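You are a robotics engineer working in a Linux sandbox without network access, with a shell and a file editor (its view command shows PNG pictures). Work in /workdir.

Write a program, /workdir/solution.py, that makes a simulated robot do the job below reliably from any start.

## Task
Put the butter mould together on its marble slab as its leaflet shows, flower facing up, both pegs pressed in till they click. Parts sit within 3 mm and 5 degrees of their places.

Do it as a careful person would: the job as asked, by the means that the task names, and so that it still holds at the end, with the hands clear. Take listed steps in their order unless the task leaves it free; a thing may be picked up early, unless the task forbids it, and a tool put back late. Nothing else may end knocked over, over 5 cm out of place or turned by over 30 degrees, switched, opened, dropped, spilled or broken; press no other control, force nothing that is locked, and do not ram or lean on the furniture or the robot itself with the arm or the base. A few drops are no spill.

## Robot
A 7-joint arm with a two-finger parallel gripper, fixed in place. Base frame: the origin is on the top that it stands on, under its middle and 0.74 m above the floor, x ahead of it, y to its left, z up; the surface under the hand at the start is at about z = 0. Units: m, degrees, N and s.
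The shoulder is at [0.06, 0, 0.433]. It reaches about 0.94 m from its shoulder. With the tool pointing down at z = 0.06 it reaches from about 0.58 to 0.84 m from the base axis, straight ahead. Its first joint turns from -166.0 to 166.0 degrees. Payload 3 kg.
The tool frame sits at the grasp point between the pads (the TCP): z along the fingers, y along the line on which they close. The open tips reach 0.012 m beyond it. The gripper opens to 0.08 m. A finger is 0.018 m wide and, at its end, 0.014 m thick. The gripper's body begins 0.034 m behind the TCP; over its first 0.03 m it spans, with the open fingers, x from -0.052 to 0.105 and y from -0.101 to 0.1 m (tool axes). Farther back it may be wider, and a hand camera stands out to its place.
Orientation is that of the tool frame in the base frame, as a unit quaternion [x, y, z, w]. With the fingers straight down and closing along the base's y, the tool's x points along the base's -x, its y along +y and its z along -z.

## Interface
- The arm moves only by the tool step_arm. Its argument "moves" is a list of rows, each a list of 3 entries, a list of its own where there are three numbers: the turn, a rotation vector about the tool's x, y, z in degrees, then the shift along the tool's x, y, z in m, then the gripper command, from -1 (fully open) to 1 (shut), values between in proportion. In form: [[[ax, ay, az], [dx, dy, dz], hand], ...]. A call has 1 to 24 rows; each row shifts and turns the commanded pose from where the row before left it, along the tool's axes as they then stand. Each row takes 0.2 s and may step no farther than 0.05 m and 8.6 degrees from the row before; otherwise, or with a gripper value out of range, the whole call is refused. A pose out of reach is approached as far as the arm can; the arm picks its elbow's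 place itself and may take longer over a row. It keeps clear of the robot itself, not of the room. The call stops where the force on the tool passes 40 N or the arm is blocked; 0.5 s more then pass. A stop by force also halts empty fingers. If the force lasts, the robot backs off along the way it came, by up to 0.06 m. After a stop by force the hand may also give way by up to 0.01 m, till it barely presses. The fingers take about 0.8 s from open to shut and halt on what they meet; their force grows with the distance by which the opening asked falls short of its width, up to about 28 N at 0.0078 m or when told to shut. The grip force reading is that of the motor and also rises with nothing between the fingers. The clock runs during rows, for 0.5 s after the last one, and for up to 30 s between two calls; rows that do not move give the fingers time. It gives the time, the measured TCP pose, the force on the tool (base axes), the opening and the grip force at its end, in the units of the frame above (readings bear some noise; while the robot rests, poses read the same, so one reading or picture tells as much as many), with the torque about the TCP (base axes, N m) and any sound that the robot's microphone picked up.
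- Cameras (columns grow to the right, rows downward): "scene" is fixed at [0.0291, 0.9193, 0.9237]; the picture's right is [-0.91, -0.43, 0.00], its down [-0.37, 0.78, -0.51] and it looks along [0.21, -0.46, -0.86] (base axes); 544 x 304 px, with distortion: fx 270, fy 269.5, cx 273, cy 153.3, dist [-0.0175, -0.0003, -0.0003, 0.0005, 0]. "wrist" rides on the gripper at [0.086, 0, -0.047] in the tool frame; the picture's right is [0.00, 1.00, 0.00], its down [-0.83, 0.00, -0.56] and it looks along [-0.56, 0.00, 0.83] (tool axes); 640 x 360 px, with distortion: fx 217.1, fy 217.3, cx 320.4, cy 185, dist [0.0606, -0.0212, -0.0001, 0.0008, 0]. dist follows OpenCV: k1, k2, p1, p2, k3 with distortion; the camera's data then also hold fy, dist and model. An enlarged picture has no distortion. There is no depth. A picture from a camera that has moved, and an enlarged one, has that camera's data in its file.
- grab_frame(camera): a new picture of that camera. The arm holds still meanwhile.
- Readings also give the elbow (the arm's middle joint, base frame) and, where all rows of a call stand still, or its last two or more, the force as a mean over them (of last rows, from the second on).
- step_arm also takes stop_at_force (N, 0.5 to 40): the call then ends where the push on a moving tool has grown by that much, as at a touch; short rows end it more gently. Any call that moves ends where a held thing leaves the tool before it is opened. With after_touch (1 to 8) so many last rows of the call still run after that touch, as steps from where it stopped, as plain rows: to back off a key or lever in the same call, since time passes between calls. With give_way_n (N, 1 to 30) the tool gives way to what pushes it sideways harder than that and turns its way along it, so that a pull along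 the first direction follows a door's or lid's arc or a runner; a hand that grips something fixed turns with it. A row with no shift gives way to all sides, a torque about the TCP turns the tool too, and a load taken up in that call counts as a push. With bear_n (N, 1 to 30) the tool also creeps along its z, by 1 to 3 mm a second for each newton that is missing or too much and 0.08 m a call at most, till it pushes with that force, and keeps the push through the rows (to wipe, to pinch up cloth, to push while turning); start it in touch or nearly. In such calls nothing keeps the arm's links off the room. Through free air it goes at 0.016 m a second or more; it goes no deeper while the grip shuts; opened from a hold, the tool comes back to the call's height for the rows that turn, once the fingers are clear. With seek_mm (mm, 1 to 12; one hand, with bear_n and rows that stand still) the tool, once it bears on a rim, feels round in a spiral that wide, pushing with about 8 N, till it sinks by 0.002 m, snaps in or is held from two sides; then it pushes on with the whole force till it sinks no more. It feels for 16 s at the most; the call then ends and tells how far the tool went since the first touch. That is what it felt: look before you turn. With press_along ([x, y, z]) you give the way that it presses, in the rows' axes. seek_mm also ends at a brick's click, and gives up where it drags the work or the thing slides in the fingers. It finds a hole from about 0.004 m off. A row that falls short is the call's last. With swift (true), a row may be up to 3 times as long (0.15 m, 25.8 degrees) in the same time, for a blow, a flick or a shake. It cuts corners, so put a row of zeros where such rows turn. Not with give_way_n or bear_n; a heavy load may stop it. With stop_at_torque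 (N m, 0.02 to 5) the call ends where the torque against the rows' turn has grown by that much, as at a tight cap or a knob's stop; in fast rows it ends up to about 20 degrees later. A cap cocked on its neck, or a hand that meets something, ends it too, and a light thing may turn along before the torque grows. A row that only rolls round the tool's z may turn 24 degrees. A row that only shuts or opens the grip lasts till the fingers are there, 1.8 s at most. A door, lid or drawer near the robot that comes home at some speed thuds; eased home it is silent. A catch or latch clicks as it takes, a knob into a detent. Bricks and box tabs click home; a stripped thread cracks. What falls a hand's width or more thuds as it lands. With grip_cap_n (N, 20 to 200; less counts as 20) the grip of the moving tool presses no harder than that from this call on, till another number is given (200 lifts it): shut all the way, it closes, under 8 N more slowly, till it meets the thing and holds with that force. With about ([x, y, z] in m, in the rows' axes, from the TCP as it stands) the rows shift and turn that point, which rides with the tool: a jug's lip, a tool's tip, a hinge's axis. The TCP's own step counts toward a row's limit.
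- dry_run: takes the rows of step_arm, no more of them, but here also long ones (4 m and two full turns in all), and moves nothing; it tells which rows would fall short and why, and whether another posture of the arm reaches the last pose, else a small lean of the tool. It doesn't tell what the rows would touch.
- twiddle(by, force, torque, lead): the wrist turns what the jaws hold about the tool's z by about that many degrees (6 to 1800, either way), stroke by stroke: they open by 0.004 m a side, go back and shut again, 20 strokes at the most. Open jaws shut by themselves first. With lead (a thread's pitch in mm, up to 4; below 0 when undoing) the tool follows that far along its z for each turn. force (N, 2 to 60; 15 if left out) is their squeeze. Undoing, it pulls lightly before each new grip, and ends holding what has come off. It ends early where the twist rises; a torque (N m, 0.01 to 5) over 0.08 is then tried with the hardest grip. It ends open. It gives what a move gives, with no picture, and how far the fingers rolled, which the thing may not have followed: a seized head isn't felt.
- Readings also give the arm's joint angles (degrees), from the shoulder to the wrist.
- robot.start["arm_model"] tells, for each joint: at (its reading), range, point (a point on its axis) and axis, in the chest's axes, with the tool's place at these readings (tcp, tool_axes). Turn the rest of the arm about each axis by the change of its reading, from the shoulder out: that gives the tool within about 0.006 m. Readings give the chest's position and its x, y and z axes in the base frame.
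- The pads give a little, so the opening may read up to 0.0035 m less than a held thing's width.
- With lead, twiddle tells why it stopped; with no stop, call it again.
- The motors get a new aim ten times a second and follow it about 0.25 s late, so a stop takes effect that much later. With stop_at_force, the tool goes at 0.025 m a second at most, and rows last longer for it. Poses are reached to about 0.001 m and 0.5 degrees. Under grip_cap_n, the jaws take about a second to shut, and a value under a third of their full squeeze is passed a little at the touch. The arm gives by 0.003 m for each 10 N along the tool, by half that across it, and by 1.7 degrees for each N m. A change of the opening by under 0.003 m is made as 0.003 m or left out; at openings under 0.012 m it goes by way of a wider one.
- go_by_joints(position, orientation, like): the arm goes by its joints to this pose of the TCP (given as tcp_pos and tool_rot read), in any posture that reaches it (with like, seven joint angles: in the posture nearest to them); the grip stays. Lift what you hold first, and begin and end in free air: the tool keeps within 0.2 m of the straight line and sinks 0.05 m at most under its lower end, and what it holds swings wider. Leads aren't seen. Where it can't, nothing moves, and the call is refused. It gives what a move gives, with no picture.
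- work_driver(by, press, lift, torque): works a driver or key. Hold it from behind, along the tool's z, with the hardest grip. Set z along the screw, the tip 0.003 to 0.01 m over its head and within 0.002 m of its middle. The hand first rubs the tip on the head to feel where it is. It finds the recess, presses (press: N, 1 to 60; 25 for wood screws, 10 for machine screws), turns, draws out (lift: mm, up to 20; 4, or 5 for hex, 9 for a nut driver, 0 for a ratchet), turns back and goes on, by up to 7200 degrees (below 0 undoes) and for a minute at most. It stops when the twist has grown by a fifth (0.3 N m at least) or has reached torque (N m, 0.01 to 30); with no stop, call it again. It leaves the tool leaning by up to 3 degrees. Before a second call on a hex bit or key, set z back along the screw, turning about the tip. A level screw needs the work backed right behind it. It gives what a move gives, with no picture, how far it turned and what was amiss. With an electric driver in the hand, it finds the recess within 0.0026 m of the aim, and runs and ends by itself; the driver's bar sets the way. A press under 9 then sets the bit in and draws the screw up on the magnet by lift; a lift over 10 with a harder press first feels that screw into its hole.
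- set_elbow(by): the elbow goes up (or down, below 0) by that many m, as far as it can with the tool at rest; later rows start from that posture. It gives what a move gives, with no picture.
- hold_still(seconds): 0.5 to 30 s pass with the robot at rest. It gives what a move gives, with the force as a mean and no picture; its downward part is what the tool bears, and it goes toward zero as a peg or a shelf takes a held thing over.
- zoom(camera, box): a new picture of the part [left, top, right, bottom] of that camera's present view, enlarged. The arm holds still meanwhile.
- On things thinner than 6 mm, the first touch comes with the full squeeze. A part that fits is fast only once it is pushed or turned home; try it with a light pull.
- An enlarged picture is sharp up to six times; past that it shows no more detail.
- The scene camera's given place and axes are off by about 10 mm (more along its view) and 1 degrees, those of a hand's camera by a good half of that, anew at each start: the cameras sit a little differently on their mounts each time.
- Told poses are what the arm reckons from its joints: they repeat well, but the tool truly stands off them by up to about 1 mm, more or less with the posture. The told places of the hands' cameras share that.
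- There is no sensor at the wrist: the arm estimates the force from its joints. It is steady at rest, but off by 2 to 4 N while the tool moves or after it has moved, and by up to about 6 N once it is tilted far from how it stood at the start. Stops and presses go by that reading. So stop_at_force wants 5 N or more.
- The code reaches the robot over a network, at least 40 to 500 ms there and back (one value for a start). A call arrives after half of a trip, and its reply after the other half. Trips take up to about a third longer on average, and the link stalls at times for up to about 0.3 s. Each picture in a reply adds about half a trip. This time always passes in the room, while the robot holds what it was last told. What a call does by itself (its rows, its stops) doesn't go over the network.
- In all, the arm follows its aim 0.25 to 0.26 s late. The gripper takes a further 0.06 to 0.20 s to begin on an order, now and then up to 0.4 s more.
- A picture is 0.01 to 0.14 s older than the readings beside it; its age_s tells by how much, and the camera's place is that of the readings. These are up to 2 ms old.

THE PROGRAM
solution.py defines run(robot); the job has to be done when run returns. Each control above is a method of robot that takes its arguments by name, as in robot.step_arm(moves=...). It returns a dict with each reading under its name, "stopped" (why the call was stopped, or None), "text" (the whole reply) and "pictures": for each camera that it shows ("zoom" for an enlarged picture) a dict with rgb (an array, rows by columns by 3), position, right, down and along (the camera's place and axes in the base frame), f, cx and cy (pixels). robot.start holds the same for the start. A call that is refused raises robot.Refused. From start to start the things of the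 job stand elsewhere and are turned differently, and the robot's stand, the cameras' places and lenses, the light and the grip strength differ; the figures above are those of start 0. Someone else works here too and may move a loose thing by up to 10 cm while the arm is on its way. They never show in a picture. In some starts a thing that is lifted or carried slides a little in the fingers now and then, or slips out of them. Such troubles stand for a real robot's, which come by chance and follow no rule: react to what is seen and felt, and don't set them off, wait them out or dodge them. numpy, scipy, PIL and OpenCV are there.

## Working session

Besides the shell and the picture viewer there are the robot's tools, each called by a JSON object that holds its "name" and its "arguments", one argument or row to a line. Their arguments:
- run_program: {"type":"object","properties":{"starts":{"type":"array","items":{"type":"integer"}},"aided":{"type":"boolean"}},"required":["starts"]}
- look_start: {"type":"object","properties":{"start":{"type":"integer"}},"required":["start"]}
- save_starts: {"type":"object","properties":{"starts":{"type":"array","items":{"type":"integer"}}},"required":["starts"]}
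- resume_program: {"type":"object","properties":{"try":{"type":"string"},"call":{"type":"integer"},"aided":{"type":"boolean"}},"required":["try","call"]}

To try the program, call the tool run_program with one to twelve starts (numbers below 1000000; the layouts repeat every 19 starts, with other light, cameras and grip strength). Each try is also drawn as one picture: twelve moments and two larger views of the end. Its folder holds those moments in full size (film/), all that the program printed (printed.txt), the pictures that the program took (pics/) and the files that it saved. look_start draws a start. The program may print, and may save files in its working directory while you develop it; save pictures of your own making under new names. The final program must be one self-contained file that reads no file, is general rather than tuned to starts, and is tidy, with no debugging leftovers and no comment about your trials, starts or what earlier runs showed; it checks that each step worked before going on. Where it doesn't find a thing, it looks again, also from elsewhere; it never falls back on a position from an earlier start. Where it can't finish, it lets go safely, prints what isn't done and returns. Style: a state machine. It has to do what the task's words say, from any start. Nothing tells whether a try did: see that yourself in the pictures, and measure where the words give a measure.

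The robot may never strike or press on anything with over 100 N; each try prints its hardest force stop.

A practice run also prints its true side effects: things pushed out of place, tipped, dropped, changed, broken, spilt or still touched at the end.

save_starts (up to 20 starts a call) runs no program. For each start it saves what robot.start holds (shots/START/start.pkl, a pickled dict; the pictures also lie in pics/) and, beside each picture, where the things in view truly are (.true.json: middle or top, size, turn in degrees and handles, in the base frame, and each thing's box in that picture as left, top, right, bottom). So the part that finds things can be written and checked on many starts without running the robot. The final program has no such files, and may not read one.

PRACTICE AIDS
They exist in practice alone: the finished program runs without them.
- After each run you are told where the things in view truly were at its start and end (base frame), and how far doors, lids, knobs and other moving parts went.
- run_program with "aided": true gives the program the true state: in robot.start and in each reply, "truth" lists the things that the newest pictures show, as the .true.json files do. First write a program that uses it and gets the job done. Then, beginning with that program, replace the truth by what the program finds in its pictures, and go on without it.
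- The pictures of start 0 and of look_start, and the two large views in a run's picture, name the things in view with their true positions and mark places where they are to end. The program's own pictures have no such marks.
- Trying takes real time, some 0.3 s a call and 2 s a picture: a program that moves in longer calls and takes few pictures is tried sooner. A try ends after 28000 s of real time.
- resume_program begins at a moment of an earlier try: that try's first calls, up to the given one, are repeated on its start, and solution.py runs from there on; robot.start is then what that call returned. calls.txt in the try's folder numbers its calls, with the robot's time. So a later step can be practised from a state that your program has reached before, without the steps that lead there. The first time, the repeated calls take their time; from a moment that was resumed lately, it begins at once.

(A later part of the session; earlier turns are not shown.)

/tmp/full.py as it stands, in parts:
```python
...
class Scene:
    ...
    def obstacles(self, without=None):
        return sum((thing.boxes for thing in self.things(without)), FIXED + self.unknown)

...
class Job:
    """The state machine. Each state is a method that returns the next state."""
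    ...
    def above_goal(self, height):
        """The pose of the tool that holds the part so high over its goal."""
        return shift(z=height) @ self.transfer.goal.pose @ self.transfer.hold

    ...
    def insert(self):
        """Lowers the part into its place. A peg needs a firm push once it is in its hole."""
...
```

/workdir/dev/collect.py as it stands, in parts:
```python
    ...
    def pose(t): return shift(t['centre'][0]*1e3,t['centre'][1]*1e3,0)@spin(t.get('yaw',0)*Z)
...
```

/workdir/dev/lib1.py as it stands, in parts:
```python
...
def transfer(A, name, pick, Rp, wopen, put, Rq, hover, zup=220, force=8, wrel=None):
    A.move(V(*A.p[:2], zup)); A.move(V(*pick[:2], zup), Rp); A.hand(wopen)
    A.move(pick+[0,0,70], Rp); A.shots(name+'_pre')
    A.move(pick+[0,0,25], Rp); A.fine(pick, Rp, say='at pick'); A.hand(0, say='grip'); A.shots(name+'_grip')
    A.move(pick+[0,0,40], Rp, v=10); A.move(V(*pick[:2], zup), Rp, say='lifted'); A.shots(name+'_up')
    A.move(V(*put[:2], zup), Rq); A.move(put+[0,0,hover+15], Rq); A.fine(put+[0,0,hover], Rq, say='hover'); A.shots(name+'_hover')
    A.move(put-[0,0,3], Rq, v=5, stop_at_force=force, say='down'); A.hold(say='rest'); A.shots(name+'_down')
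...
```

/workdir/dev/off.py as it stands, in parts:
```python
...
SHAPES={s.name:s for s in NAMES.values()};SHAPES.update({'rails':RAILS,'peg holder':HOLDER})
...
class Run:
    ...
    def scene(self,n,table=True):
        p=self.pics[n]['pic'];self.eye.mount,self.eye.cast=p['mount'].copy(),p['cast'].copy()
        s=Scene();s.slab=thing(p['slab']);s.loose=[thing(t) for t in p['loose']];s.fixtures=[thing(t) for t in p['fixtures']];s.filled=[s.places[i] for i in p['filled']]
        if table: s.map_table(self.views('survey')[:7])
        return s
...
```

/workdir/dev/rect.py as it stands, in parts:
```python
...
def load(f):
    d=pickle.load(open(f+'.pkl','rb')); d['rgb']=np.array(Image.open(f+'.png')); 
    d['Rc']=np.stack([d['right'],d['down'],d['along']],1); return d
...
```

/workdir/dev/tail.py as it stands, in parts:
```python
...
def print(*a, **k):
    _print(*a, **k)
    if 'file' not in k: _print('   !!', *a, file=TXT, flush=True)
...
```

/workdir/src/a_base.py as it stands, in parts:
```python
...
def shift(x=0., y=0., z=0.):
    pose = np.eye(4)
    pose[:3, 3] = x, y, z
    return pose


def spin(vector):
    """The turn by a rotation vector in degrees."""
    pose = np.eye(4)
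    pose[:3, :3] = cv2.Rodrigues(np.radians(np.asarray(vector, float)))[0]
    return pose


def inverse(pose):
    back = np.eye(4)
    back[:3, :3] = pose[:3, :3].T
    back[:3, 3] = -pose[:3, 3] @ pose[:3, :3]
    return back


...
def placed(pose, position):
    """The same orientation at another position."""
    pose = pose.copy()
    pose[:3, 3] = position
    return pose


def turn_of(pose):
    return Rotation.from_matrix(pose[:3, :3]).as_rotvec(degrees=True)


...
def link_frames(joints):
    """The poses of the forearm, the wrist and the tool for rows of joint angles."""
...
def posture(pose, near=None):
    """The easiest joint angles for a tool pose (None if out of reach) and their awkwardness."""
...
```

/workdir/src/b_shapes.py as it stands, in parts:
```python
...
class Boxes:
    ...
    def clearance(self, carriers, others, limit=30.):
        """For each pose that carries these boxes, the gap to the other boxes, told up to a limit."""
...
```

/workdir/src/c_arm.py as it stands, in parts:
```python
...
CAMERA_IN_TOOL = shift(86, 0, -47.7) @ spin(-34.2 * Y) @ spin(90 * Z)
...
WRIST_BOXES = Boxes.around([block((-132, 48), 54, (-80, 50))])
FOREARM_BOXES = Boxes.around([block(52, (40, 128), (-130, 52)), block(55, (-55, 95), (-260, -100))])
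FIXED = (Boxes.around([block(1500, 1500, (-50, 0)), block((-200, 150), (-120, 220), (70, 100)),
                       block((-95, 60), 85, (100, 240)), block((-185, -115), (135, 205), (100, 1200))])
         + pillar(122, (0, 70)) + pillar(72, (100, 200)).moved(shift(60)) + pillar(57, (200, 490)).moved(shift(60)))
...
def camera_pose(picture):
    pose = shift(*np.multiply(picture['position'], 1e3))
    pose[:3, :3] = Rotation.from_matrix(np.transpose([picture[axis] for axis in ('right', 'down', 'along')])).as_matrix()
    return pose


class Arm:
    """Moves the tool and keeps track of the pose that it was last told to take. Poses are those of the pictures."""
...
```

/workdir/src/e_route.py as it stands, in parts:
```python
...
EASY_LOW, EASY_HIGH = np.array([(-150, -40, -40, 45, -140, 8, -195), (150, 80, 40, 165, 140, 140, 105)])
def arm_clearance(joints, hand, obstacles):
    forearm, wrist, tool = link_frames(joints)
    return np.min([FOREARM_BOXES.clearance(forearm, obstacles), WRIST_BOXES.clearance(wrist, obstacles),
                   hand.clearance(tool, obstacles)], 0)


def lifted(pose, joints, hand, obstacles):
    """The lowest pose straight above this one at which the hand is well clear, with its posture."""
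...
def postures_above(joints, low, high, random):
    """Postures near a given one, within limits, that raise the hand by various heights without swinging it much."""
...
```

View /workdir/runs/023_start14/film.png

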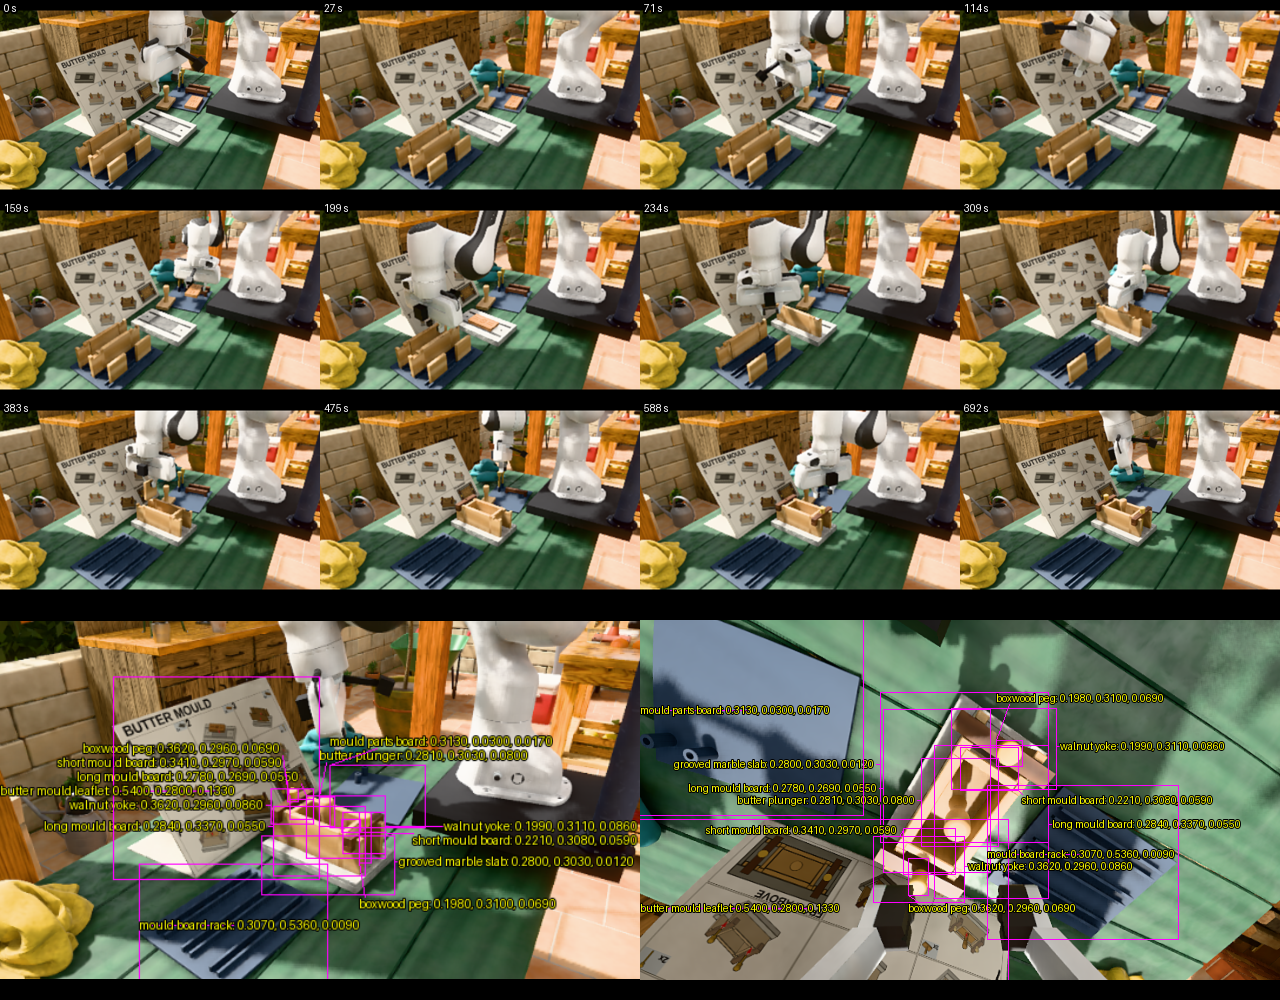

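```bash
cd /workdir && cat > dev/lg.sh <<'E'
#!/bin/bash
# lg.sh RUN : compact log
sed 's/stopped in row/row/; s/: the force on the tool changed by as much as was asked; the commanded pose now lies on the row.s line, as far along as the tool got//; s/ truetilt / t/g; s/  */ /g' /workdir/runs/$1/log.txt | grep -v 'took .* cpu' | cut -c1-${2:-230}
E
chmod +x dev/lg.sh; dev/lg.sh 023_start7 330| grep -B8 -A12 'stopped on its way' ; echo; echo ==== 10; dev/lg.sh 023_start10 100 | grep -A42 'plan peg' | head -64; echo ==== 14;  dev/lg.sh 023_start14 300| grep -B7 -A16 'slipped' ; dev/lg.sh 023_start14 200| grep -B7 -A4 'no clear way'
```

```text
 peg 369.4 -170.6 7.7 yaw 0.9 tilt 0.3 [err [-0.4 -0.7 0.2] 0 t0]
 peg 369.2 -120.3 7.7 yaw 0.1 tilt 0.5 [err [-0.4 -0.6 0.2] 0 t0]
 plunger 398.6 -34.0 7.8 yaw 91.8 tilt 0.3 [err [-0.2 -0.9 -0.3] -0 t0]
CHOOSE #44 t=115 real=415
 plan flower print cost 3.2 hold [ 0. 0. 19.5] tilt 0 w 54 drop 0 seat q [ -40. 40. 14. 154. -145. 15. 26.] [ 34. 36. -0. 158. 0. -14. -56.]
APPROACH #44 t=115 real=416
 #48 go_by_joints REFUSED it found no way there; nothing moved
 #49 step_arm stopped=None heard=None f=[0.0, 1.3, 0.8] tcp=[261.8 -23.8 93.7] w=76.0 q=[ -52. 25. 22. 164. -128. 12. 6.]
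 !! approach: the arm was stopped on its way
CHOOSE #49 t=142 real=486
 plan flower print cost 3.4 hold [ 0. 0. 19.5] tilt 0 w 54 drop 0 seat q [ 28. 40. -14. 154. 144. 16. -38.] [ 28. 37. 11. 157. 28. -15. 100.]
APPROACH #49 t=142 real=486
 flower print 260.1 -24.3 8.1 yaw 89.9 tilt 0.2 [err [ 0.1 -1.3 0.1] -0 t0]
GRIP #56 t=156 real=528
 width 53.2 q [ 37. 42. -19. 155. 141. 20. -30.]
BRING #59 t=164 real=553
 #61 go_by_joints REFUSED it found no way there; nothing moved
 #63 go_by_joints REFUSED it found no way there; nothing moved
ALIGN #64 t=171 real=586
 #66 sup 0.81 0.80 off [ 0.4 0.6 35.4] [-0.1 0.3 0.2] hold [ 0. 0.1 19.2] 0.2 slab 329.4 183.2 -0.1 yaw 90.2 tilt 0.1 [err [-0.1 -1.3 0.3] 0 t0] [err [ 0.4 -1.8 -0.1] 0 t0]
 #69 sup 0.80 0.84 off [ 0.3 0.3 15.7] [-0.6 -0.3 -0.3] hold [-0.1 0.1 19.1] 0.2 slab 329.9 183.3 -0.0 yaw 90.2 tilt 0.2 [err [ 0.6 -1.4 -0.3] -0 t0] [err [ 0.9 -1.7 -0. ] 0 t0]

==== 10
 plan peg cost 2.2 hold [ 0. 0. 89.] tilt 0 w 18 drop 9 seat q [ -71. 24. -0. 157. 1. -1. -132.] [ 1
APPROACH #198 t=380 real=1482
 peg 177.0 -348.1 8.2 yaw 0.2 tilt 0.2 [err [-0.1 -2. 0.7] 0 t0]
GRIP #203 t=402 real=1540
 width 17.9 q [ -70. 24. -0. 157. 2. -1. -133.]
BRING #206 t=408 real=1557
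ALIGN #209 t=413 real=1582
 #211 sup 0.80 0.71 off [ 1. 1.4 97.4] [0.2 0.1 0.2] hold [-0.1 -1. 90.1] 0.5 slab 366.5 -50.5 0.3 y
 #214 sup 0.80 0.71 off [-2.2 -4.4 81.3] [-2.3 1.1 -0.1] hold [ 0.2 -0.5 89.8] 2.3 slab 366.5 -50.5 
 #217 sup 0.77 0.73 off [ 0.7 -0.6 81. ] [ 0.2 -0.2 0. ] hold [ 0.2 -0.5 89.9] 2.2 slab 366.4 -50.6 
INSERT #217 t=421 real=1633
 #218 step_arm stopped=row 5 heard=None f=[-0.4, 0.2, 1.5] tcp=[428.3 4.5 189.3] w=17.9 q=[ 3. 3. -1
 ends [ 0. -0.2 84.7] [ 0.1 0.5 -0.7] q [ 3. 0. -2. 162. 6. 18. -106.]
ALIGN #219 t=427 real=1650
 #221 sup 0.77 0.73 off [ 2.2 4.2 84.2] [ 2. -0.9 -0. ] hold [-0.1 -1.1 90.2] 0.4 slab 366.7 -50.5 0
 #224 sup 0.78 0.72 off [-1.7 -4.7 81.9] [-2.3 1.3 0. ] hold [ 0.2 -0.6 89.8] 2.7 slab 366.5 -50.4 0
 #227 sup 0.78 0.74 off [ 0.7 -0.9 80.8] [-0. 0. 0.1] hold [ 0.2 -0.5 89.8] 2.4 slab 366.6 -50.6 0.5
INSERT #227 t=434 real=1691
 #228 step_arm stopped=row 4 heard=None f=[-0.4, 0.0, 0.4] tcp=[427.7 4.2 189.3] w=17.9 q=[ 2. 3. -1
 ends [ 0.4 -0.4 85.2] [-0.3 -0.6 -1. ] q [ 2. 0. -1. 162. 8. 18. -108.]
ALIGN #229 t=439 real=1706
 #231 sup 0.77 0.74 off [ 0.8 0.1 85.4] [ 0.8 -0.4 -0.4] hold [ 0.4 -0.1 89.5] 2.0 slab 366.6 -50.6 
 #234 sup 0.78 0.72 off [ 0.7 -0.2 80.6] [-0.2 0.3 0.4] hold [ 0.2 -0.5 89.8] 2.4 slab 366.5 -50.5 0
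 #237 sup 0.78 0.73 off [ 0.5 -1.4 81.6] [-0.6 -0. -0.1] hold [ 0.2 -0.5 89.8] 2.3 slab 366.4 -50.5 
 #240 sup 0.77 0.73 off [ 0.3 -0.5 80.5] [-0. 0. -0.] hold [ 0.2 -0.5 89.8] 2.4 slab 366.7 -50.4 0.1
INSERT #240 t=450 real=1763
 #241 step_arm stopped=row 4 heard=None f=[-0.1, -0.3, 1.8] tcp=[428. 4. 189.5] w=17.9 q=[ 2. 3. -1.
 !! insert: the peg does not go into its place
INSPECT #242 t=456 real=1777
 !! check flower print [ 0.2 -0.2 -1. ] 0.7 0.76 68
 !! check long board [-0.3 -0.1 -0.1] 0.4 0.7 172
 !! check long board [ 0.1 0.3 -0.1] 0.3 0.71 161
 !! check short board [-0.9 -0.9 -0.3] 0.5 0.83 79
 !! check short board [ 0.1 -0.2 0.1] 0.4 0.63 41
 !! check yoke [-0. 0.1 -0.5] 0.4 0.88 129
 !! check yoke [-0.4 0.3 -0.1] 0.7 0.88 109
CHOOSE #251 t=469 real=1830
 plan peg cost 1.9 hold [ 0.2 -0.5 89.8] tilt 15 w 18 drop 9 seat q [ 11. -17. -22. 166. -19. 45. -1
BRING #251 t=469 real=1836
ALIGN #252 t=480 real=1869
 #254 sup 0.85 0.74 off [ 2.8 4.6 99.4] [ 2.3 -1.1 -0.2] hold [-0.1 -1.2 90.2] 0.3 slab 366.7 -50.6 
 #257 sup 0.84 0.72 off [-2.3 -4.5 81.6] [-2.8 1.3 0.1] hold [ 0.3 -0.4 89.7] 2.9 slab 366.6 -50.3 0
 #260 sup 0.85 0.72 off [ 2.9 6. 80.8] [ 2.9 -1.4 0.1] hold [-0. -1.1 90.1] 0.4 slab 367.0 -50.5 0.0
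 #263 sup 0.83 0.73 off [-2.3 -4.3 81. ] [-2.6 1.4 0.1] hold [ 0.3 -0.6 89.8] 2.5 slab 366.5 -50.5 0
 #266 sup 0.85 0.72 off [ 3.1 5.9 80.9] [ 2.8 -1.4 -0.2] hold [-0. -1.1 90.1] 0.5 slab 366.7 -50.3 0
INSERT #267 t=498 real=1951
 ends [0.1 1.2 3.5] [-2.2 0. 10.6] q [ -0. 19. 1. 159. 0. 2. 18.]
RELEASE #269 t=505 real=1981
PRESS #271 t=509 real=1993
 #274 step_arm stopped=row 24 heard=snap f=[-0.9, -1.8, -0.4] tcp=[427.5 6. 133.6] w=0.0 q=[ 2. 15. 
 !! press snap row 24 [0.5 0.3 0.4] [-0.9 -1.8 -0.4]
CHOOSE #275 t=520 real=2031
 plan peg cost 3.3 hold [ 0. 0. 89.] tilt 20 w 18 drop 12 seat q [-52. 23. -10. 152. -42. 20. -20.] 
APPROACH #275 t=520 real=2035
 peg 212.5 -312.2 7.9 yaw -0.2 tilt 0.2 [err [ 0.6 -1. 0.4] 0 t0]
GRIP #278 t=529 real=2058
 width 17.9 q [-39. 24. -20. 153. -32. 17. -27.]
BRING #281 t=535 real=2070
ALIGN #284 t=539 real=2086
 #286 sup 0.75 0.73 off [-0.6 0.1 95.6] [-0.2 0.1 -0.1] hold [ 1. -0.5 89.5] 19.6 slab 366.0 -50.3 -
 #289 sup 0.78 0.73 off [ 1.8 0. 77.9] [-0. -0.7 -0.1] hold [ 1. -0.5 89.5] 20.5 slab 366.0 -50.3 0.
 #292 sup 0.78 0.72 off [ 0.9 -0.6 77.9] [ 0.1 -0.3 -0.2] hold [ 1. -0.5 89.5] 20.5 slab 366.2 -50.4
INSERT #292 t=548 real=2135
 ends [-0.4 0.1 2.7] [-0.6 -0.9 10.7] q [ -4. 13. -15. 165. -20. 22. -12.]
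==== 14
 plan long board cost 0.7 hold [ 0. 0. 66.] tilt 0 w 12 drop 0.0 seat q [ 45. 48. 14. 107. -23. 27. -190.] [ 51. 26. 0. 159. 1. -6. -124.]
APPROACH #87 t=227 real=875
 long board 367.7 531.4 8.1 yaw -95.2 tilt 0.3 [err [-0.5 1.2 0.1] -0 t0]
GRIP #91 t=238 real=907
 width 12.0 q [ 45. 48. 14. 108. -23. 27. -190.]
BRING #94 t=246 real=922
 #95 step_arm stopped=row 2: the held thing left the tool; the commanded pose is now the measured one heard=None f=[-0.8, 0.0, -0.6] tcp=[369.1 530.6 104.4] w=0.0 q=[ 44. 44. 15. 110. -21. 29. -192.]
 !! bring: the part slipped out of the fingers
CHOOSE #95 t=248 real=930
SEARCH #95 t=248 real=930
 long board 366.6 530.9 7.7 yaw -95.0 tilt 0.2 [err [-1.3 -0. -0.3] -0 t0]
 short board 252.0 596.6 7.4 yaw 84.5 tilt 0.1 [err [-1. 0.7 -0.6] -0 t0]
 short board 241.1 487.3 7.9 yaw 84.6 tilt 1.2 [err [-1.2 1. -0.1] -0 t0]
 yoke 288.4 -19.2 7.5 yaw 7.0 tilt 0.3 [err [-0.6 -0.1 -0.5] 0 t0]
 yoke 294.4 -70.1 6.8 yaw 7.1 tilt 1.9 [err [-0.8 -1.7 -1.2] 0 t0]
 peg 378.0 -8.1 7.4 yaw -0.2 tilt 0.1 [err [-1.1 -0.2 -0.1] 0 t0]
 peg 383.7 -58.2 7.4 yaw -0.9 tilt 0.2 [err [-1.1 -1.1 -0.1] 0 t0]
 plunger 363.3 142.2 7.2 yaw 99.2 tilt 0.2 [err [-0.6 -0.7 -0.8] 0 t0]
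CHOOSE #101 t=258 real=979
 plan long board cost 0.7 hold [ 0. 0. 66.] tilt 0 w 12 drop 0.0 seat q [ 47. 48. 12. 107. -20. 27. -192.] [ 51. 26. 0. 159. 1. -6. -124.]
APPROACH #101 t=258 real=979
 long board 367.4 531.5 8.0 yaw -95.0 tilt 0.3 [err [-0.7 0.4 0. ] -0 t0]
GRIP #105 t=281 real=1037
 width 12.0 q [ 46. 48. 13. 108. -22. 27. -190.]
CHOOSE #177 t=418 real=1565
 plan yoke cost 3.2 hold [-15. 0. 33.] tilt 10 w 18 drop 5.5 seat q [-10. 36. 4. 167. 26. -15. -38.] [ 70. 18. -5. 160. -8. 12. -12.]
APPROACH #177 t=418 real=1565
 yoke 294.9 -67.6 6.6 yaw 7.1 tilt 0.4 [err [-0.1 0.4 -1.4] 0 t0]
GRIP #182 t=428 real=1595
 width 17.1 q [ 9. 38. -4. 152. 106. 2. -107.]
BRING #186 t=436 real=1617
 !! bring: there is no clear way for the arm
CHOOSE #187 t=438 real=1627
 plan yoke cost 1.5 hold [-15. 0. 33.] tilt 10 w 18 drop 5.5 seat q [-13. 29. 13. 166. 59. -9. -66.] [ 48. 24. -5. 146. -13. 18. -28.]
BRING #187 t=438 real=1627
ALIGN #191 t=453 real=1686
--
CHOOSE #200 t=469 real=1748
 plan yoke cost 3.9 hold [ 0. 0. 33.] tilt 10 w 18 drop 5.5 seat q [ -3. 35. 5. 167. 19. -13. -24.] [ 62. 23. -3. 166. -18. -19. -188.]
APPROACH #200 t=469 real=1748
 yoke 288.5 -17.8 7.4 yaw 7.0 tilt 0.2 [err [-0.6 1.2 -0.6] -0 t0]
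GRIP #204 t=476 real=1767
 width 17.1 q [ 16. 37. -0. 152. 106. 2. -97.]
BRING #207 t=484 real=1781
 !! bring: there is no clear way for the arm
CHOOSE #208 t=485 real=1791
 plan yoke cost 3.9 hold [ 0. 0. 33.] tilt 10 w 18 drop 5.5 seat q [-21. 22. -0. 166. -75. 5. 46.] [ 70. 18. -4. 158. -7. 13. -12.]
BRING #208 t=485 real=1791
ALIGN #210 t=494 real=1819
```

```bash
cd /workdir/dev && cat > v3.py <<'E'
from off import *
def P(r,off=0):
    p=shift(*(np.multiply(r['tcp_pos'],1e3)+off));p[:3,:3]=Rotation.from_quat(r['tool_rot']).as_matrix();return p
for run in sys.argv[1:]:
    L=pickle.load(open(f'/workdir/runs/{run}/log.pkl','rb'))
    cmd=None;last=None
    offs=[camera_pose(b['pic']['data'])@inverse(CAMERA_IN_TOOL)-P(a['reply']) for a,b in zip(L,L[1:]) if 'pic' in b and 'tcp_pos' in a['reply']]
    off=np.median(offs,0)[:3,3];print('off',off)
    for e in L:
        r=e['reply']
        if e['call']=='go_by_joints':
            cmd=shift(*np.multiply(e['args']['position'],1e3));cmd[:3,:3]=Rotation.from_quat(e['args']['orientation']).as_matrix();tag='gbj'
        elif e['call']=='step_arm' and cmd is not None:
            c0=cmd
            for a,d,h in e['args']['moves']: cmd=cmd@placed(spin(a),np.multiply(d,1e3))
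            tag='step %2d %s %s'%(len(e['args']['moves']),(cmd-c0)[:3,3].round(1),e['args'].get('stop_at_force',''))
        if cmd is None: continue
        if 'pic' in e:
            p=camera_pose(e['pic']['data'])@inverse(CAMERA_IN_TOOL);p[:3,3]-=off;tag='   pic'
        elif 'tcp_pos' in r: p=P(r)
        else: continue
        if 205<=e['n']<=306: print(e['n'],'%-34s'%tag,(p-cmd)[:3,3].round(1),(cmd[:3,:3]@turn_of(inverse(cmd)@p)).round(1),r.get('force',''),(r.get('stopped') or '')[:18])
        if r.get('stopped'): cmd=p
E
python v3.py 023_start6 | sed 's/  */ /g'
```

```text
off [-0.29 0.99 0.13]
205 step 1 [-0.1 -0.3 1. ] 9 [ 0. -0.1 0.4] [-0. 0. -0.2] [-0.4, 0.8, 0.5] 
206 step 8 [ 0.2 0.6 -23.6] 9 [-0.3 0.2 0.2] [ 0.1 -0.1 0.1] [0.6, 0.1, -0.2] 
207 step 1 [0. 0. 0.] [-0.2 0.3 0.3] [ 0.1 -0.1 0.1] [0.5, 0.0, 0.1] 
208 step 6 [-0.2 0.3 65. ] [-0.1 0.1 0.4] [ 0.1 -0.1 0.1] [0.4, 0.4, -1.2] 
209 pic [0.2 0.2 0. ] [ 0.1 -0.1 0. ] 
210 step 1 [0. 0. 0.] [-0. 0.2 0.2] [ 0.1 -0.1 0.1] [0.4, 0.3, -1.2] 
211 gbj [-0.1 0.1 -0.1] [-0. 0.3 -0.2] [1.0, 0.7, -1.7] 
212 gbj [ 0.2 -0.4 -0.4] [ 0.1 -0. -0.1] [-1.3, -0.4, -1.5] 
213 pic [-0.3 -0.1 -0.3] [ 0.1 -0.1 -0.2] 
215 step 13 [ -0.2 -0.5 -64.1] 9 [-0. 0.4 0.2] [-0.2 0.1 0. ] [-0.9, 0.1, -0.1] 
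216 step 1 [0. 0. 0.] [-0. 0.4 0.3] [-0.2 0.1 0. ] [-0.9, 0.1, 0.1] 
217 step 3 [ 0. 0. 50.] [-0. -0.1 -0.3] [-0.2 0.1 -0.1] [-1.7, 1.3, 0.1] 
218 gbj [-0.1 0.2 0.5] [ 0. -0. -0.2] [-1.1, 1.0, -0.4] 
219 gbj [-0.9 -0.2 -0.8] [ 0. 0. -0.] [-0.4, 0.2, -1.6] 
220 pic [-0.6 0. 0.4] [0.1 0. 0. ] 
221 pic [-0.6 -0.1 0.3] [ 0.1 -0. 0. ] 
222 step 4 [ 0.5 -0.1 -17.5] 9 [-0.2 0.8 0.4] [-0.1 0. 0.1] [-1.9, 0.2, 0.4] 
223 pic [-0.4 0.5 0.2] [-0. 0. 0.1] 
224 pic [-0.4 0.5 0.2] [-0. 0.1 0.1] 
225 step 1 [-0. -0.7 0.5] 9 [-0.5 0.1 -0.4] [-0.2 0. 0.2] [-1.8, 0.5, 0.4] 
226 pic [-0.5 0.3 -0.3] [-0.1 0. 0.2] 
227 pic [-0.5 0.3 -0.3] [-0.1 0. 0.2] 
228 step 1 [0.3 0.3 0.5] 9 [ 0.2 -0.5 0.2] [-0.2 0.1 0.2] [-1.9, 0.9, -0.5] 
229 pic [ 0.1 -0.5 0.2] [-0.1 0.1 0.2] 
230 pic [ 0. -0.5 0.1] [-0.1 0.1 0.2] 
231 step 1 [-0.6 0.6 -0.3] 9 [0. 0.3 0.1] [-0.2 0.2 0.3] [-1.4, 0.3, -0.2] 
232 pic [-0. 0.4 -0.1] [-0.1 0.2 0.2] 
233 pic [-0. 0.4 -0.1] [-0.1 0.2 0.2] 
234 step 7 [ 0. -0.4 -20.9] 8 [0.4 0.2 0.1] [-0.1 -0.1 -0.3] [-0.4, 1.8, -1.1] 
235 step 21 [ -0.4 0.3 -60.4] 30 [0.5 0.6 3.1] [-0.2 -0.1 -0.2] [-1.4, -1.3, 8.9] 
236 step 1 [0. 0. 0.] [0.5 0.5 3. ] [-0.2 -0.1 -0.2] [-0.6, 0.2, -0.7] 
237 step 6 [-0.5 1.3 65. ] [-0. 0.2 -0.7] [-0.2 -0.1 -0.2] [0.1, -0.3, -1.5] 
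238 step 1 [0. 0. 0.] [ 0.1 0.2 -0.8] [-0.2 -0.1 -0.2] [0.1, -0.3, -1.4] 
239 gbj [-0.3 0.7 0. ] [-0.1 0.1 -0.3] [-1.4, 0.3, -1.3] 
240 step 24 [ 0.3 -0.7 -46. ] 34 [-0.3 1.3 19.5] [-0.1 0.3 0.1] [-1.1, 0.1, 0.1] stopped in row 22:
241 step 3 [-0. -0.6 39.6] [-0.2 -1.1 -0.1] [ 0. 0.1 -0.1] [0.0, 2.1, -1.7] 
242 gbj [-0.1 0.3 -0.4] [ 0.1 -0. 0.1] [0.7, 1.2, -1.7] 
243 pic [-0.2 0.2 -0.1] [ 0.1 -0.2 0.1] 
244 gbj [-0.3 -0.4 -0. ] [-0.1 -0.1 -0.1] [-0.6, 0.6, -0.9] 
245 pic [-0. -0.4 0.3] [-0.1 -0. 0. ] 
246 gbj [-0.2 -0.1 0. ] [-0.1 -0.2 0.1] [-0.9, -0.2, -1.0] 
247 pic [-0.3 -0.2 0.2] [-0.1 -0.2 -0. ] 
248 step 1 [0. 0. 0.] [-0.1 -0.1 0.1] [-0.1 -0.2 -0.1] [-0.8, -0.3, -1.1] 
249 gbj [-0.1 0. -0.1] [-0. 0.1 0.1] [-0.3, -0.3, -1.3] 
250 step 23 [ 0.1 -0. -45.9] 34 [ 0.6 0.6 13.8] [-0.1 0.3 0. ] [-0.3, -0.7, 0.3] stopped in row 23:
251 step 4 [-0.7 -0.5 45. ] [-1.2 -1.3 -0.2] [ 0. -0. 0.] [0.1, -0.2, -1.7] 
252 step 1 [0. 0. 0.] [-1.2 -1.1 -0.4] [ 0. -0. 0.] [0.1, -0.1, -1.8] 
253 gbj [-0.4 0.4 -0.1] [ 0. -0.1 -0.3] [-0.1, 0.4, -1.5] 
254 gbj [ 0.6 0.3 -0.3] [-0. -0.1 -0.2] [-1.4, 1.8, -0.6] 
255 pic [ 0.5 0.3 -0.3] [ 0. -0.1 -0.1] 
256 step 1 [-1.3 0.1 0.8] [-0.3 0.2 -0.2] [0.2 0. 0. ] [-0.4, 0.4, -1.1] 
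258 step 13 [ 0.8 -0.1 -64.8] 9 [-0.7 0.1 -0.2] [ 0.2 -0.3 -0. ] [-0.5, 0.6, -1.1] 
259 step 1 [0. 0. 0.] [-0.7 0.1 -0.2] [ 0.2 -0.3 -0. ] [-0.6, 0.6, -1.0] 
260 step 3 [-0. 0.1 50. ] [-0.6 -0. -0.2] [ 0.2 -0.3 0.1] [-0.1, 0.5, -2.6] 
261 gbj [-0.1 -0. 0.1] [-0.1 -0.1 0.1] [-0.1, 1.1, -1.1] 
262 gbj [ 1.6 -0.6 0.5] [ 0. 0. -0.3] [-0.5, -0.3, 0.1] 
263 pic [ 1.4 -0.4 0.5] [ 0.1 -0. -0.3] 
264 pic [ 1.4 -0.4 0.5] [ 0.1 -0. -0.3] 
265 step 4 [ -2. -0.7 -18.6] 9 [-0.2 0.1 0. ] [ 0. 0.1 -0.2] [0.9, 0.0, 0.3] 
266 pic [-0.1 0.3 0.1] [ 0.1 0. -0.3] 
267 pic [-0.1 0.3 0.1] [ 0.1 0. -0.3] 
268 step 1 [ 1.4 -0.9 0.8] 9 [0.3 0.1 0.1] [-0.2 0.3 -0.2] [0.5, 0.2, 0.8] 
269 pic [0.5 0.3 0.1] [-0.2 0.3 -0.3] 
270 pic [0.5 0.3 0. ] [-0.2 0.3 -0.3] 
271 step 7 [ -0.4 -0.1 -20.9] 8 [-0.1 -0.1 0.3] [-0. 0.3 0.2] [0.7, 1.4, -0.7] 
272 step 21 [ 0.7 0.6 -60.5] 30 [0.6 1.2 4.1] [ 0.1 -0. 0.2] [-1.1, -0.2, 8.6] 
273 step 9 [-0.1 -0.1 85.3] [ 0.2 -0.3 -0.2] [ 0.1 -0.2 0. ] [-1.4, 1.3, -1.5] 
274 pic [ 0.4 -0.1 0.1] [ 0.1 -0.3 0.1] 
275 pic [ 0.4 -0.1 0.2] [ 0.1 -0.3 0.1] 
276 step 1 [-0.5 -0.3 -4.3] 9 [ 0.8 -0.1 -0.5] [-0. -0. -0.1] [-1.2, 1.0, -0.5] 
277 pic [ 0.7 -0.2 -0. ] [0. 0. 0.] 
278 pic [ 0.7 -0.2 0. ] [0. 0. 0.] 
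279 step 1 [-0.6 -0.2 0.3] 9 [ 0. -0.4 -0.4] [-0.2 -0.2 -0.1] [0.8, 1.1, -1.0] 
280 pic [ 0. -0.3 -0.5] [-0.1 -0.2 -0.1] 
281 pic [ 0. -0.3 -0.6] [-0.1 -0.2 -0.1] 
282 step 1 [0.7 0.1 0.4] 9 [0.6 0.2 0.2] [-0.3 -0.4 -0.2] [0.3, 0.8, -1.2] 
283 pic [0.5 0.4 0.1] [-0.3 -0.4 -0.1] 
284 pic [0.5 0.4 0.1] [-0.3 -0.4 -0.1] 
285 step 1 [-0.7 -0.4 -0.5] 9 [ 0.1 0. -0.4] [-0.2 0.1 -0.2] [-0.4, 0.4, -0.8] 
286 pic [ 0.1 0.1 -0.4] [-0.2 0.1 -0.1] 
287 pic [ 0.1 0.1 -0.4] [-0.2 0.1 -0.1] 
288 step 1 [0.6 0.3 0.4] 9 [ 0.5 0.2 -0.9] [-0.3 -0.1 -0.2] [-0.7, 0.6, -1.2] 
289 step 7 [ -0.5 0.1 -20.8] 8 [ 0.9 -0.1 -0.7] [-0.4 -0.3 -0.2] [0.0, 0.5, 0.2] 
290 step 21 [ -0.4 0.3 -60.3] 30 [0.7 0.5 3.5] [-0.3 -0.2 0.2] [0.7, -2.8, 8.0] 
291 step 9 [ 0.9 0. 84.4] [ 0.6 -0.1 -0.4] [-0.2 -0.1 -0. ] [-0.6, 1.6, -1.4] 
292 pic [ 0.7 -0.3 -0.9] [-0.3 -0.1 -0. ] 
293 pic [ 0.7 -0.3 -1. ] [-0.3 -0.1 -0. ] 
294 step 1 [-1.6 0.2 -2.2] 9 [-0.1 0.5 -0.5] [ 0.1 -0. 0.3] [0.3, 1.5, -1.6] 
295 pic [ 0.2 0.3 -0.5] [ 0.1 -0.1 0.2] 
296 pic [ 0.3 0.3 -0.5] [ 0.1 -0.1 0.2] 
297 step 1 [ 0.2 -0.7 -0.2] 9 [-0.3 0.7 -0.6] [ 0. -0.2 -0.1] [0.7, 0.0, -1.0] 
298 pic [-0.1 0.5 -0.7] [-0. -0.1 -0.1] 
299 pic [-0.2 0.5 -0.6] [-0. -0.1 -0.1] 
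300 step 1 [ 0.7 0. -0.5] 9 [ 0. -0.3 -1. ] [0. 0.1 0.2] [0.0, 0.3, -0.9] 
301 pic [ 0. 0.2 -1.2] [0.1 0.1 0.2] 
302 pic [ 0. 0.2 -1.2] [0.1 0.1 0.2] 
303 step 1 [-0. 0.5 0.6] 9 [ 0.5 0.1 -0.8] [-0. -0.3 0. ] [-0.4, 1.0, -1.6] 
304 pic [ 0.5 0.4 -0.9] [ 0. -0.3 0. ] 
305 pic [ 0.4 0.5 -0.8] [ 0. -0.3 0. ] 
306 step 8 [ -0.1 -0.3 -21.4] 8 [-0.1 -0.1 -0.7] [ 0.2 -0.2 -0.2] [-0.5, 1.6, 0.4] 
```

```bash
cd /workdir/dev && cat >> off.py <<'E'
import io,zlib
CLASSES={c.__name__:c for c in (Thing,Scene,Eye,Boxes,Transfer,Goal)}
def thaw(data):
    class U(pickle.Unpickler):
        def persistent_load(self,n): return SHAPES.get(n) or CLASSES[n]
    return U(io.BytesIO(zlib.decompress(data))).load()
def state(run,n):
    S=pickle.load(open(f'/workdir/runs/{run}/states.pkl','rb'));n=max(k for k in S if k<=n);a,b=thaw(S[n][1])
    j=Job.__new__(Job);vars(j).update(a);j.arm=Arm.__new__(Arm);vars(j.arm).update(b);return j
def calls(run): return {e['n']:e for e in pickle.load(open(f'/workdir/runs/{run}/log.pkl','rb'))}
def P(r,off=0):
    p=shift(*(np.multiply(r['tcp_pos'],1e3)+off));p[:3,:3]=Rotation.from_quat(r['tool_rot']).as_matrix();return p
E
cat > v4.py <<'E'
from off import *
import glob
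A=[]
for d in sorted(glob.glob('/workdir/runs/023*')):
    run=os.path.basename(d);cmd=None;prev=None
    for n,e in calls(run).items():
        r=e['reply']
        if e['call']=='go_by_joints':
            cmd=shift(*np.multiply(e['args']['position'],1e3));cmd[:3,:3]=Rotation.from_quat(e['args']['orientation']).as_matrix();prev=(P(r)-cmd)[:3,3]
        elif e['call']=='step_arm' and cmd is not None:
            c0=cmd
            for a,dd,h in e['args']['moves']: cmd=cmd@placed(spin(a),np.multiply(dd,1e3))
            now=(P(r)-cmd)[:3,3];mv=(cmd-c0)[:3,3]
            if not r['stopped'] and abs(r['force'][2])<4 and np.linalg.norm(now)<4: A.append([*prev,*now,*mv])
            prev=now
        if r.get('stopped'): cmd=None
A=np.array(A);L=np.linalg.norm(A[:,6:],axis=1)
for name,m in (('small',(L>.2)&(L<3)),('down',(A[:,8]<-8)&(A[:,8]>-40)),('longdown',A[:,8]<-40)):
    B=A[m];x=np.concatenate([B[:,[0,6]],B[:,[1,7]]]);y=np.concatenate([B[:,3],B[:,4]])
    c=np.linalg.lstsq(x,y,rcond=None)[0];print(name,m.sum(),'sd prev %.2f now %.2f'%(x[:,0].std(),y.std()),'coef',c,'resid %.2f'%(y-x@c).std(),'max',np.abs(y).max())
E
python v4.py
cat > v5.py <<'E'
from off import *
for run,n in (('023_start14',186),('023_start14',207)):
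    j=state(run,n);C=calls(run);r=C[n+1]['reply'];q=np.array(r['joint angles']);print(j.arm.joints,'->',q,j.arm.pose[:3,3],P(r)[:3,3])
    hand,ob=j.hand,j.scene.obstacles()
    F=link_frames(q[None]);print(F[2][0][:3,3],[B.clearance(f,o)[0].round() for B,f in zip((FOREARM_BOXES,WRIST_BOXES,hand),F) for o in (FIXED,ob)])
    goal=j.above_goal(j.transfer.goal.hover+15);last=posture(goal,posture(j.above_goal(0))[0])[0];last=lifted(goal,last,hand,ob)[1];print(last)
    F=link_frames(last[None]);print(F[2][0][:3,3],[B.clearance(f,o)[0].round() for B,f in zip((FOREARM_BOXES,WRIST_BOXES,hand),F) for o in (FIXED,ob)])
    ab=postures_above(q,np.minimum(EASY_LOW,q),np.maximum(EASY_HIGH,q),np.random.default_rng(0));print(np.c_[ab,link_frames(ab)[2][:,:3,3],arm_clearance(ab,hand,ob)].round())
    H=np.linspace(q,last,12);F=link_frames(H);print(np.array([B.clearance(f,o).round() for B,f in zip((FOREARM_BOXES,WRIST_BOXES,hand),F) for o in (FIXED,ob)]),F[2][:,2,3].round())
E
python v5.py
python - <<'E'
import sys; sys.path.insert(0,'/workdir/dev')
from off import *
C=calls('023_start7')
for n in list(range(45,66)):
    if n in C and 'joint angles' in C[n]['reply']: print(n,C[n]['call'],np.round(C[n]['args'].get('like',[])),np.round(C[n]['reply']['joint angles']),P(C[n]['reply'])[:3,3].round(),[(k,v) for k,v in C[n]['reply'].items() if 'reach' in k])
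E
```

```text
small 64 sd prev 0.41 now 0.40 coef [0.36 0.1 ] resid 0.38 max 1.217777339939346
down 70 sd prev 0.37 now 0.36 coef [0.35 0.  ] resid 0.34 max 1.0114333658972896
longdown 53 sd prev 0.31 now 0.51 coef [ 0.43 -0.02] resid 0.43 max 2.4011201255738115
[   9.1   38.1   -3.9  152.4  105.8    2.5 -107.2] -> [  2.8  29.9   1.8 159.9  87.5  -1.1 -89.9] [280.   -69.26  39.2 ] [279.9 -69.5  69.3]
[280.   -69.66  69.07] [np.float64(30.0), np.float64(30.0), np.float64(30.0), np.float64(30.0), np.float64(30.0), np.float64(20.0)]
[ 74.62   7.94  -8.73 162.26  -5.24  19.12 -14.  ]
[196.73 295.65 152.22] [np.float64(30.0), np.float64(30.0), np.float64(30.0), np.float64(30.0), np.float64(30.0), np.float64(25.0)]
[[   3.   30.    2.  160.   88.   -1.  -90.  280.  -70.   69.   20.]
 [   8.   26.   -2.  163.   88.   -1.  -93.  282.  -70.   88.   23.]
 [   9.   20.   -1.  165.   93.   -1.  -92.  282.  -63.  108.   22.]
 [   6.   18.   -1.  165.   95.   -1.  -92.  287.  -76.  117.   16.]
 [   5.   15.    0.  165.   98.   -1.  -99.  298.  -69.  127.    2.]
 [   7.   13.   -2.  165.  103.   -1. -102.  302.  -74.  138.    7.]
 [   2.    9.   -0.  165.  108.   -1. -107.  310.  -81.  153.   24.]
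 [   3.    7.    1.  165.  108.   -1. -107.  322.  -71.  162.   30.]
 [   3.    1.    1.  165.  111.   -1. -111.  343.  -64.  186.   30.]
 [   2.   -3.   -4.  165.  120.   -1. -118.  342.  -89.  205.   30.]]
[[ 30.  30.  30.  30.  30.  30.  30.  30.  30.  30.  30.  30.]
 [ 30.  30.  30.  30.  30.  30.  30.  30.  30.  30.  30.  30.]
 [ 30.  30.  30.  30.  30.  30.  30.  30.  30.  30.  30.  30.]
 [ 30.  30.  30.  30.  30.  30.  30.  30.  30.  30.  30.  30.]
 [ 30.  30.  30.  30.  30.  30.  30.  30.  30.  30.  30.  30.]
 [ 20.   2.  -3.  -1.   7. -20.   1.  -5.   6.  12.  17.  25.]] [ 69.  73.  78.  85.  92. 100. 108. 117. 126. 135. 143. 152.]
[ 16.   37.3  -0.3 152.5 105.6   1.7 -96.9] -> [ 17.8  22.7  -2.2 166.1  70.7   2.5 -62.5] [288.6  -18.06  39.7 ] [288.2 -18.3  89.8]
[288.02 -18.27  89.63] [np.float64(30.0), np.float64(30.0), np.float64(30.0), np.float64(30.0), np.float64(30.0), np.float64(21.0)]
[  61.67   13.2   -10.66  165.31  -51.41  -10.7  -162.  ]
[198.63 310.18 152.48] [np.float64(30.0), np.float64(30.0), np.float64(30.0), np.float64(30.0), np.float64(30.0), np.float64(25.0)]
[[ 18.  23.  -2. 166.  71.   2. -62. 288. -18.  90.  21.]
 [ 22.  21.  -4. 166.  74.   2. -62. 297. -10.  98.  16.]
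 [ 18.  19.  -3. 166.  70.   3. -63. 308. -13. 104.   4.]
 [ 19.  19.  -3. 166.  73.   2. -63. 308. -10. 105.   5.]
 [ 19.  15.  -3. 166.  76.   2. -66. 323.  -7. 121. -10.]
 [ 21.  12.  -5. 166.  82.   2. -69. 331. -13. 133.  -4.]
 [ 17.  10.  -3. 166.  86.   2. -74. 338. -15. 145.   9.]
 [ 18.   8.  -4. 166.  88.   2. -78. 343. -16. 152.  18.]
 [ 18.  -2.  -7. 166.  92.   2. -80. 380. -14. 201.  30.]
 [ 17.  -5.  -2. 166.  98.   2. -83. 383.   4. 213.  30.]]
[[ 30.  30.  30.  30.  30.  30.  30.  30.  30.  30.  30.  30.]
 [ 30.  30.  30.  30.  30.  30.  30.  30.  30.  30.  30.  30.]
 [ 30.  30.  30.  30.  30.  30.  30.  30.  30.  30.  30.  30.]
 [ 30.  30.  30.  30.  30.  30.  30.  30.  30.  30.  30.  30.]
 [ 30.  30.  30.  30.  30.  30.  30.  30.  30.  30.  30.  30.]
 [ 21.   9.  14.  10.   2.  -9. -10.  18.  -3.  15.  17.  25.]] [ 90.  93.  97. 101. 106. 112. 118. 125. 132. 139. 146. 152.]
45 step_arm [] [ 54.  24.  -0. 102.  16.  81.  26.] [342. 481. 314.] []
46 go_by_joints [  5.   9.  18. 133. -42.  57.  24.] [  6.   9.  17. 133. -41.  57.  24.] [522. 113. 270.] []
47 go_by_joints [-45.  -5.  36. 165. -99.  33.  23.] [ -41.   -5.   33.  165. -100.   34.   23.] [ 389. -100.  212.] []
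49 step_arm [] [ -52.   25.   22.  164. -128.   12.    6.] [262. -24.  94.] [('out of reach, approached as far as the arm can', "row 10 (row 10: the arm would meet the robot's body; short by 0.003 m and 1.0 degrees)")]
50 step_arm [] [ -52.   25.   22.  164. -128.   12.    6.] [262. -24.  94.] []
51 go_by_joints [ -37.    7.   17.  165. -104.   21.    8.] [ -36.    7.   16.  165. -104.   20.    8.] [333. -76. 145.] []
52 go_by_joints [-20.  12.   9. 164. -46.  18.  -0.] [-19.  12.   8. 165. -45.  18.  -0.] [343. -29. 127.] []
53 go_by_joints [ -2.  16.   0. 164.  13.  15.  -8.] [ -3.  16.   1. 164.  13.  15.  -8.] [342. -15. 108.] []
54 go_by_joints [ 15.  20.  -8. 163.  72.  12. -16.] [ 14.  20.  -7. 163.  72.  12. -16.] [312. -24.  95.] []
55 go_by_joints [ 32.  24. -16. 163. 131.   9. -24.] [ 32.  24. -16. 163. 131.   9. -24.] [260. -22.  93.] []
58 step_arm [] [ 37.  42. -19. 155. 141.  20. -30.] [259. -23.  27.] []
59 step_arm [] [ 37.  42. -19. 155. 141.  20. -30.] [259. -23.  27.] []
60 step_arm [] [ 33.  26. -17. 162. 133.  10. -26.] [259. -23.  87.] []
62 step_arm [] [ 21.  28.  13. 154. 111. -13.   3.] [306.  53.  95.] []
64 step_arm [] [ 27.  35.  20. 141. 115. -13.  17.] [329. 185.  74.] []
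```

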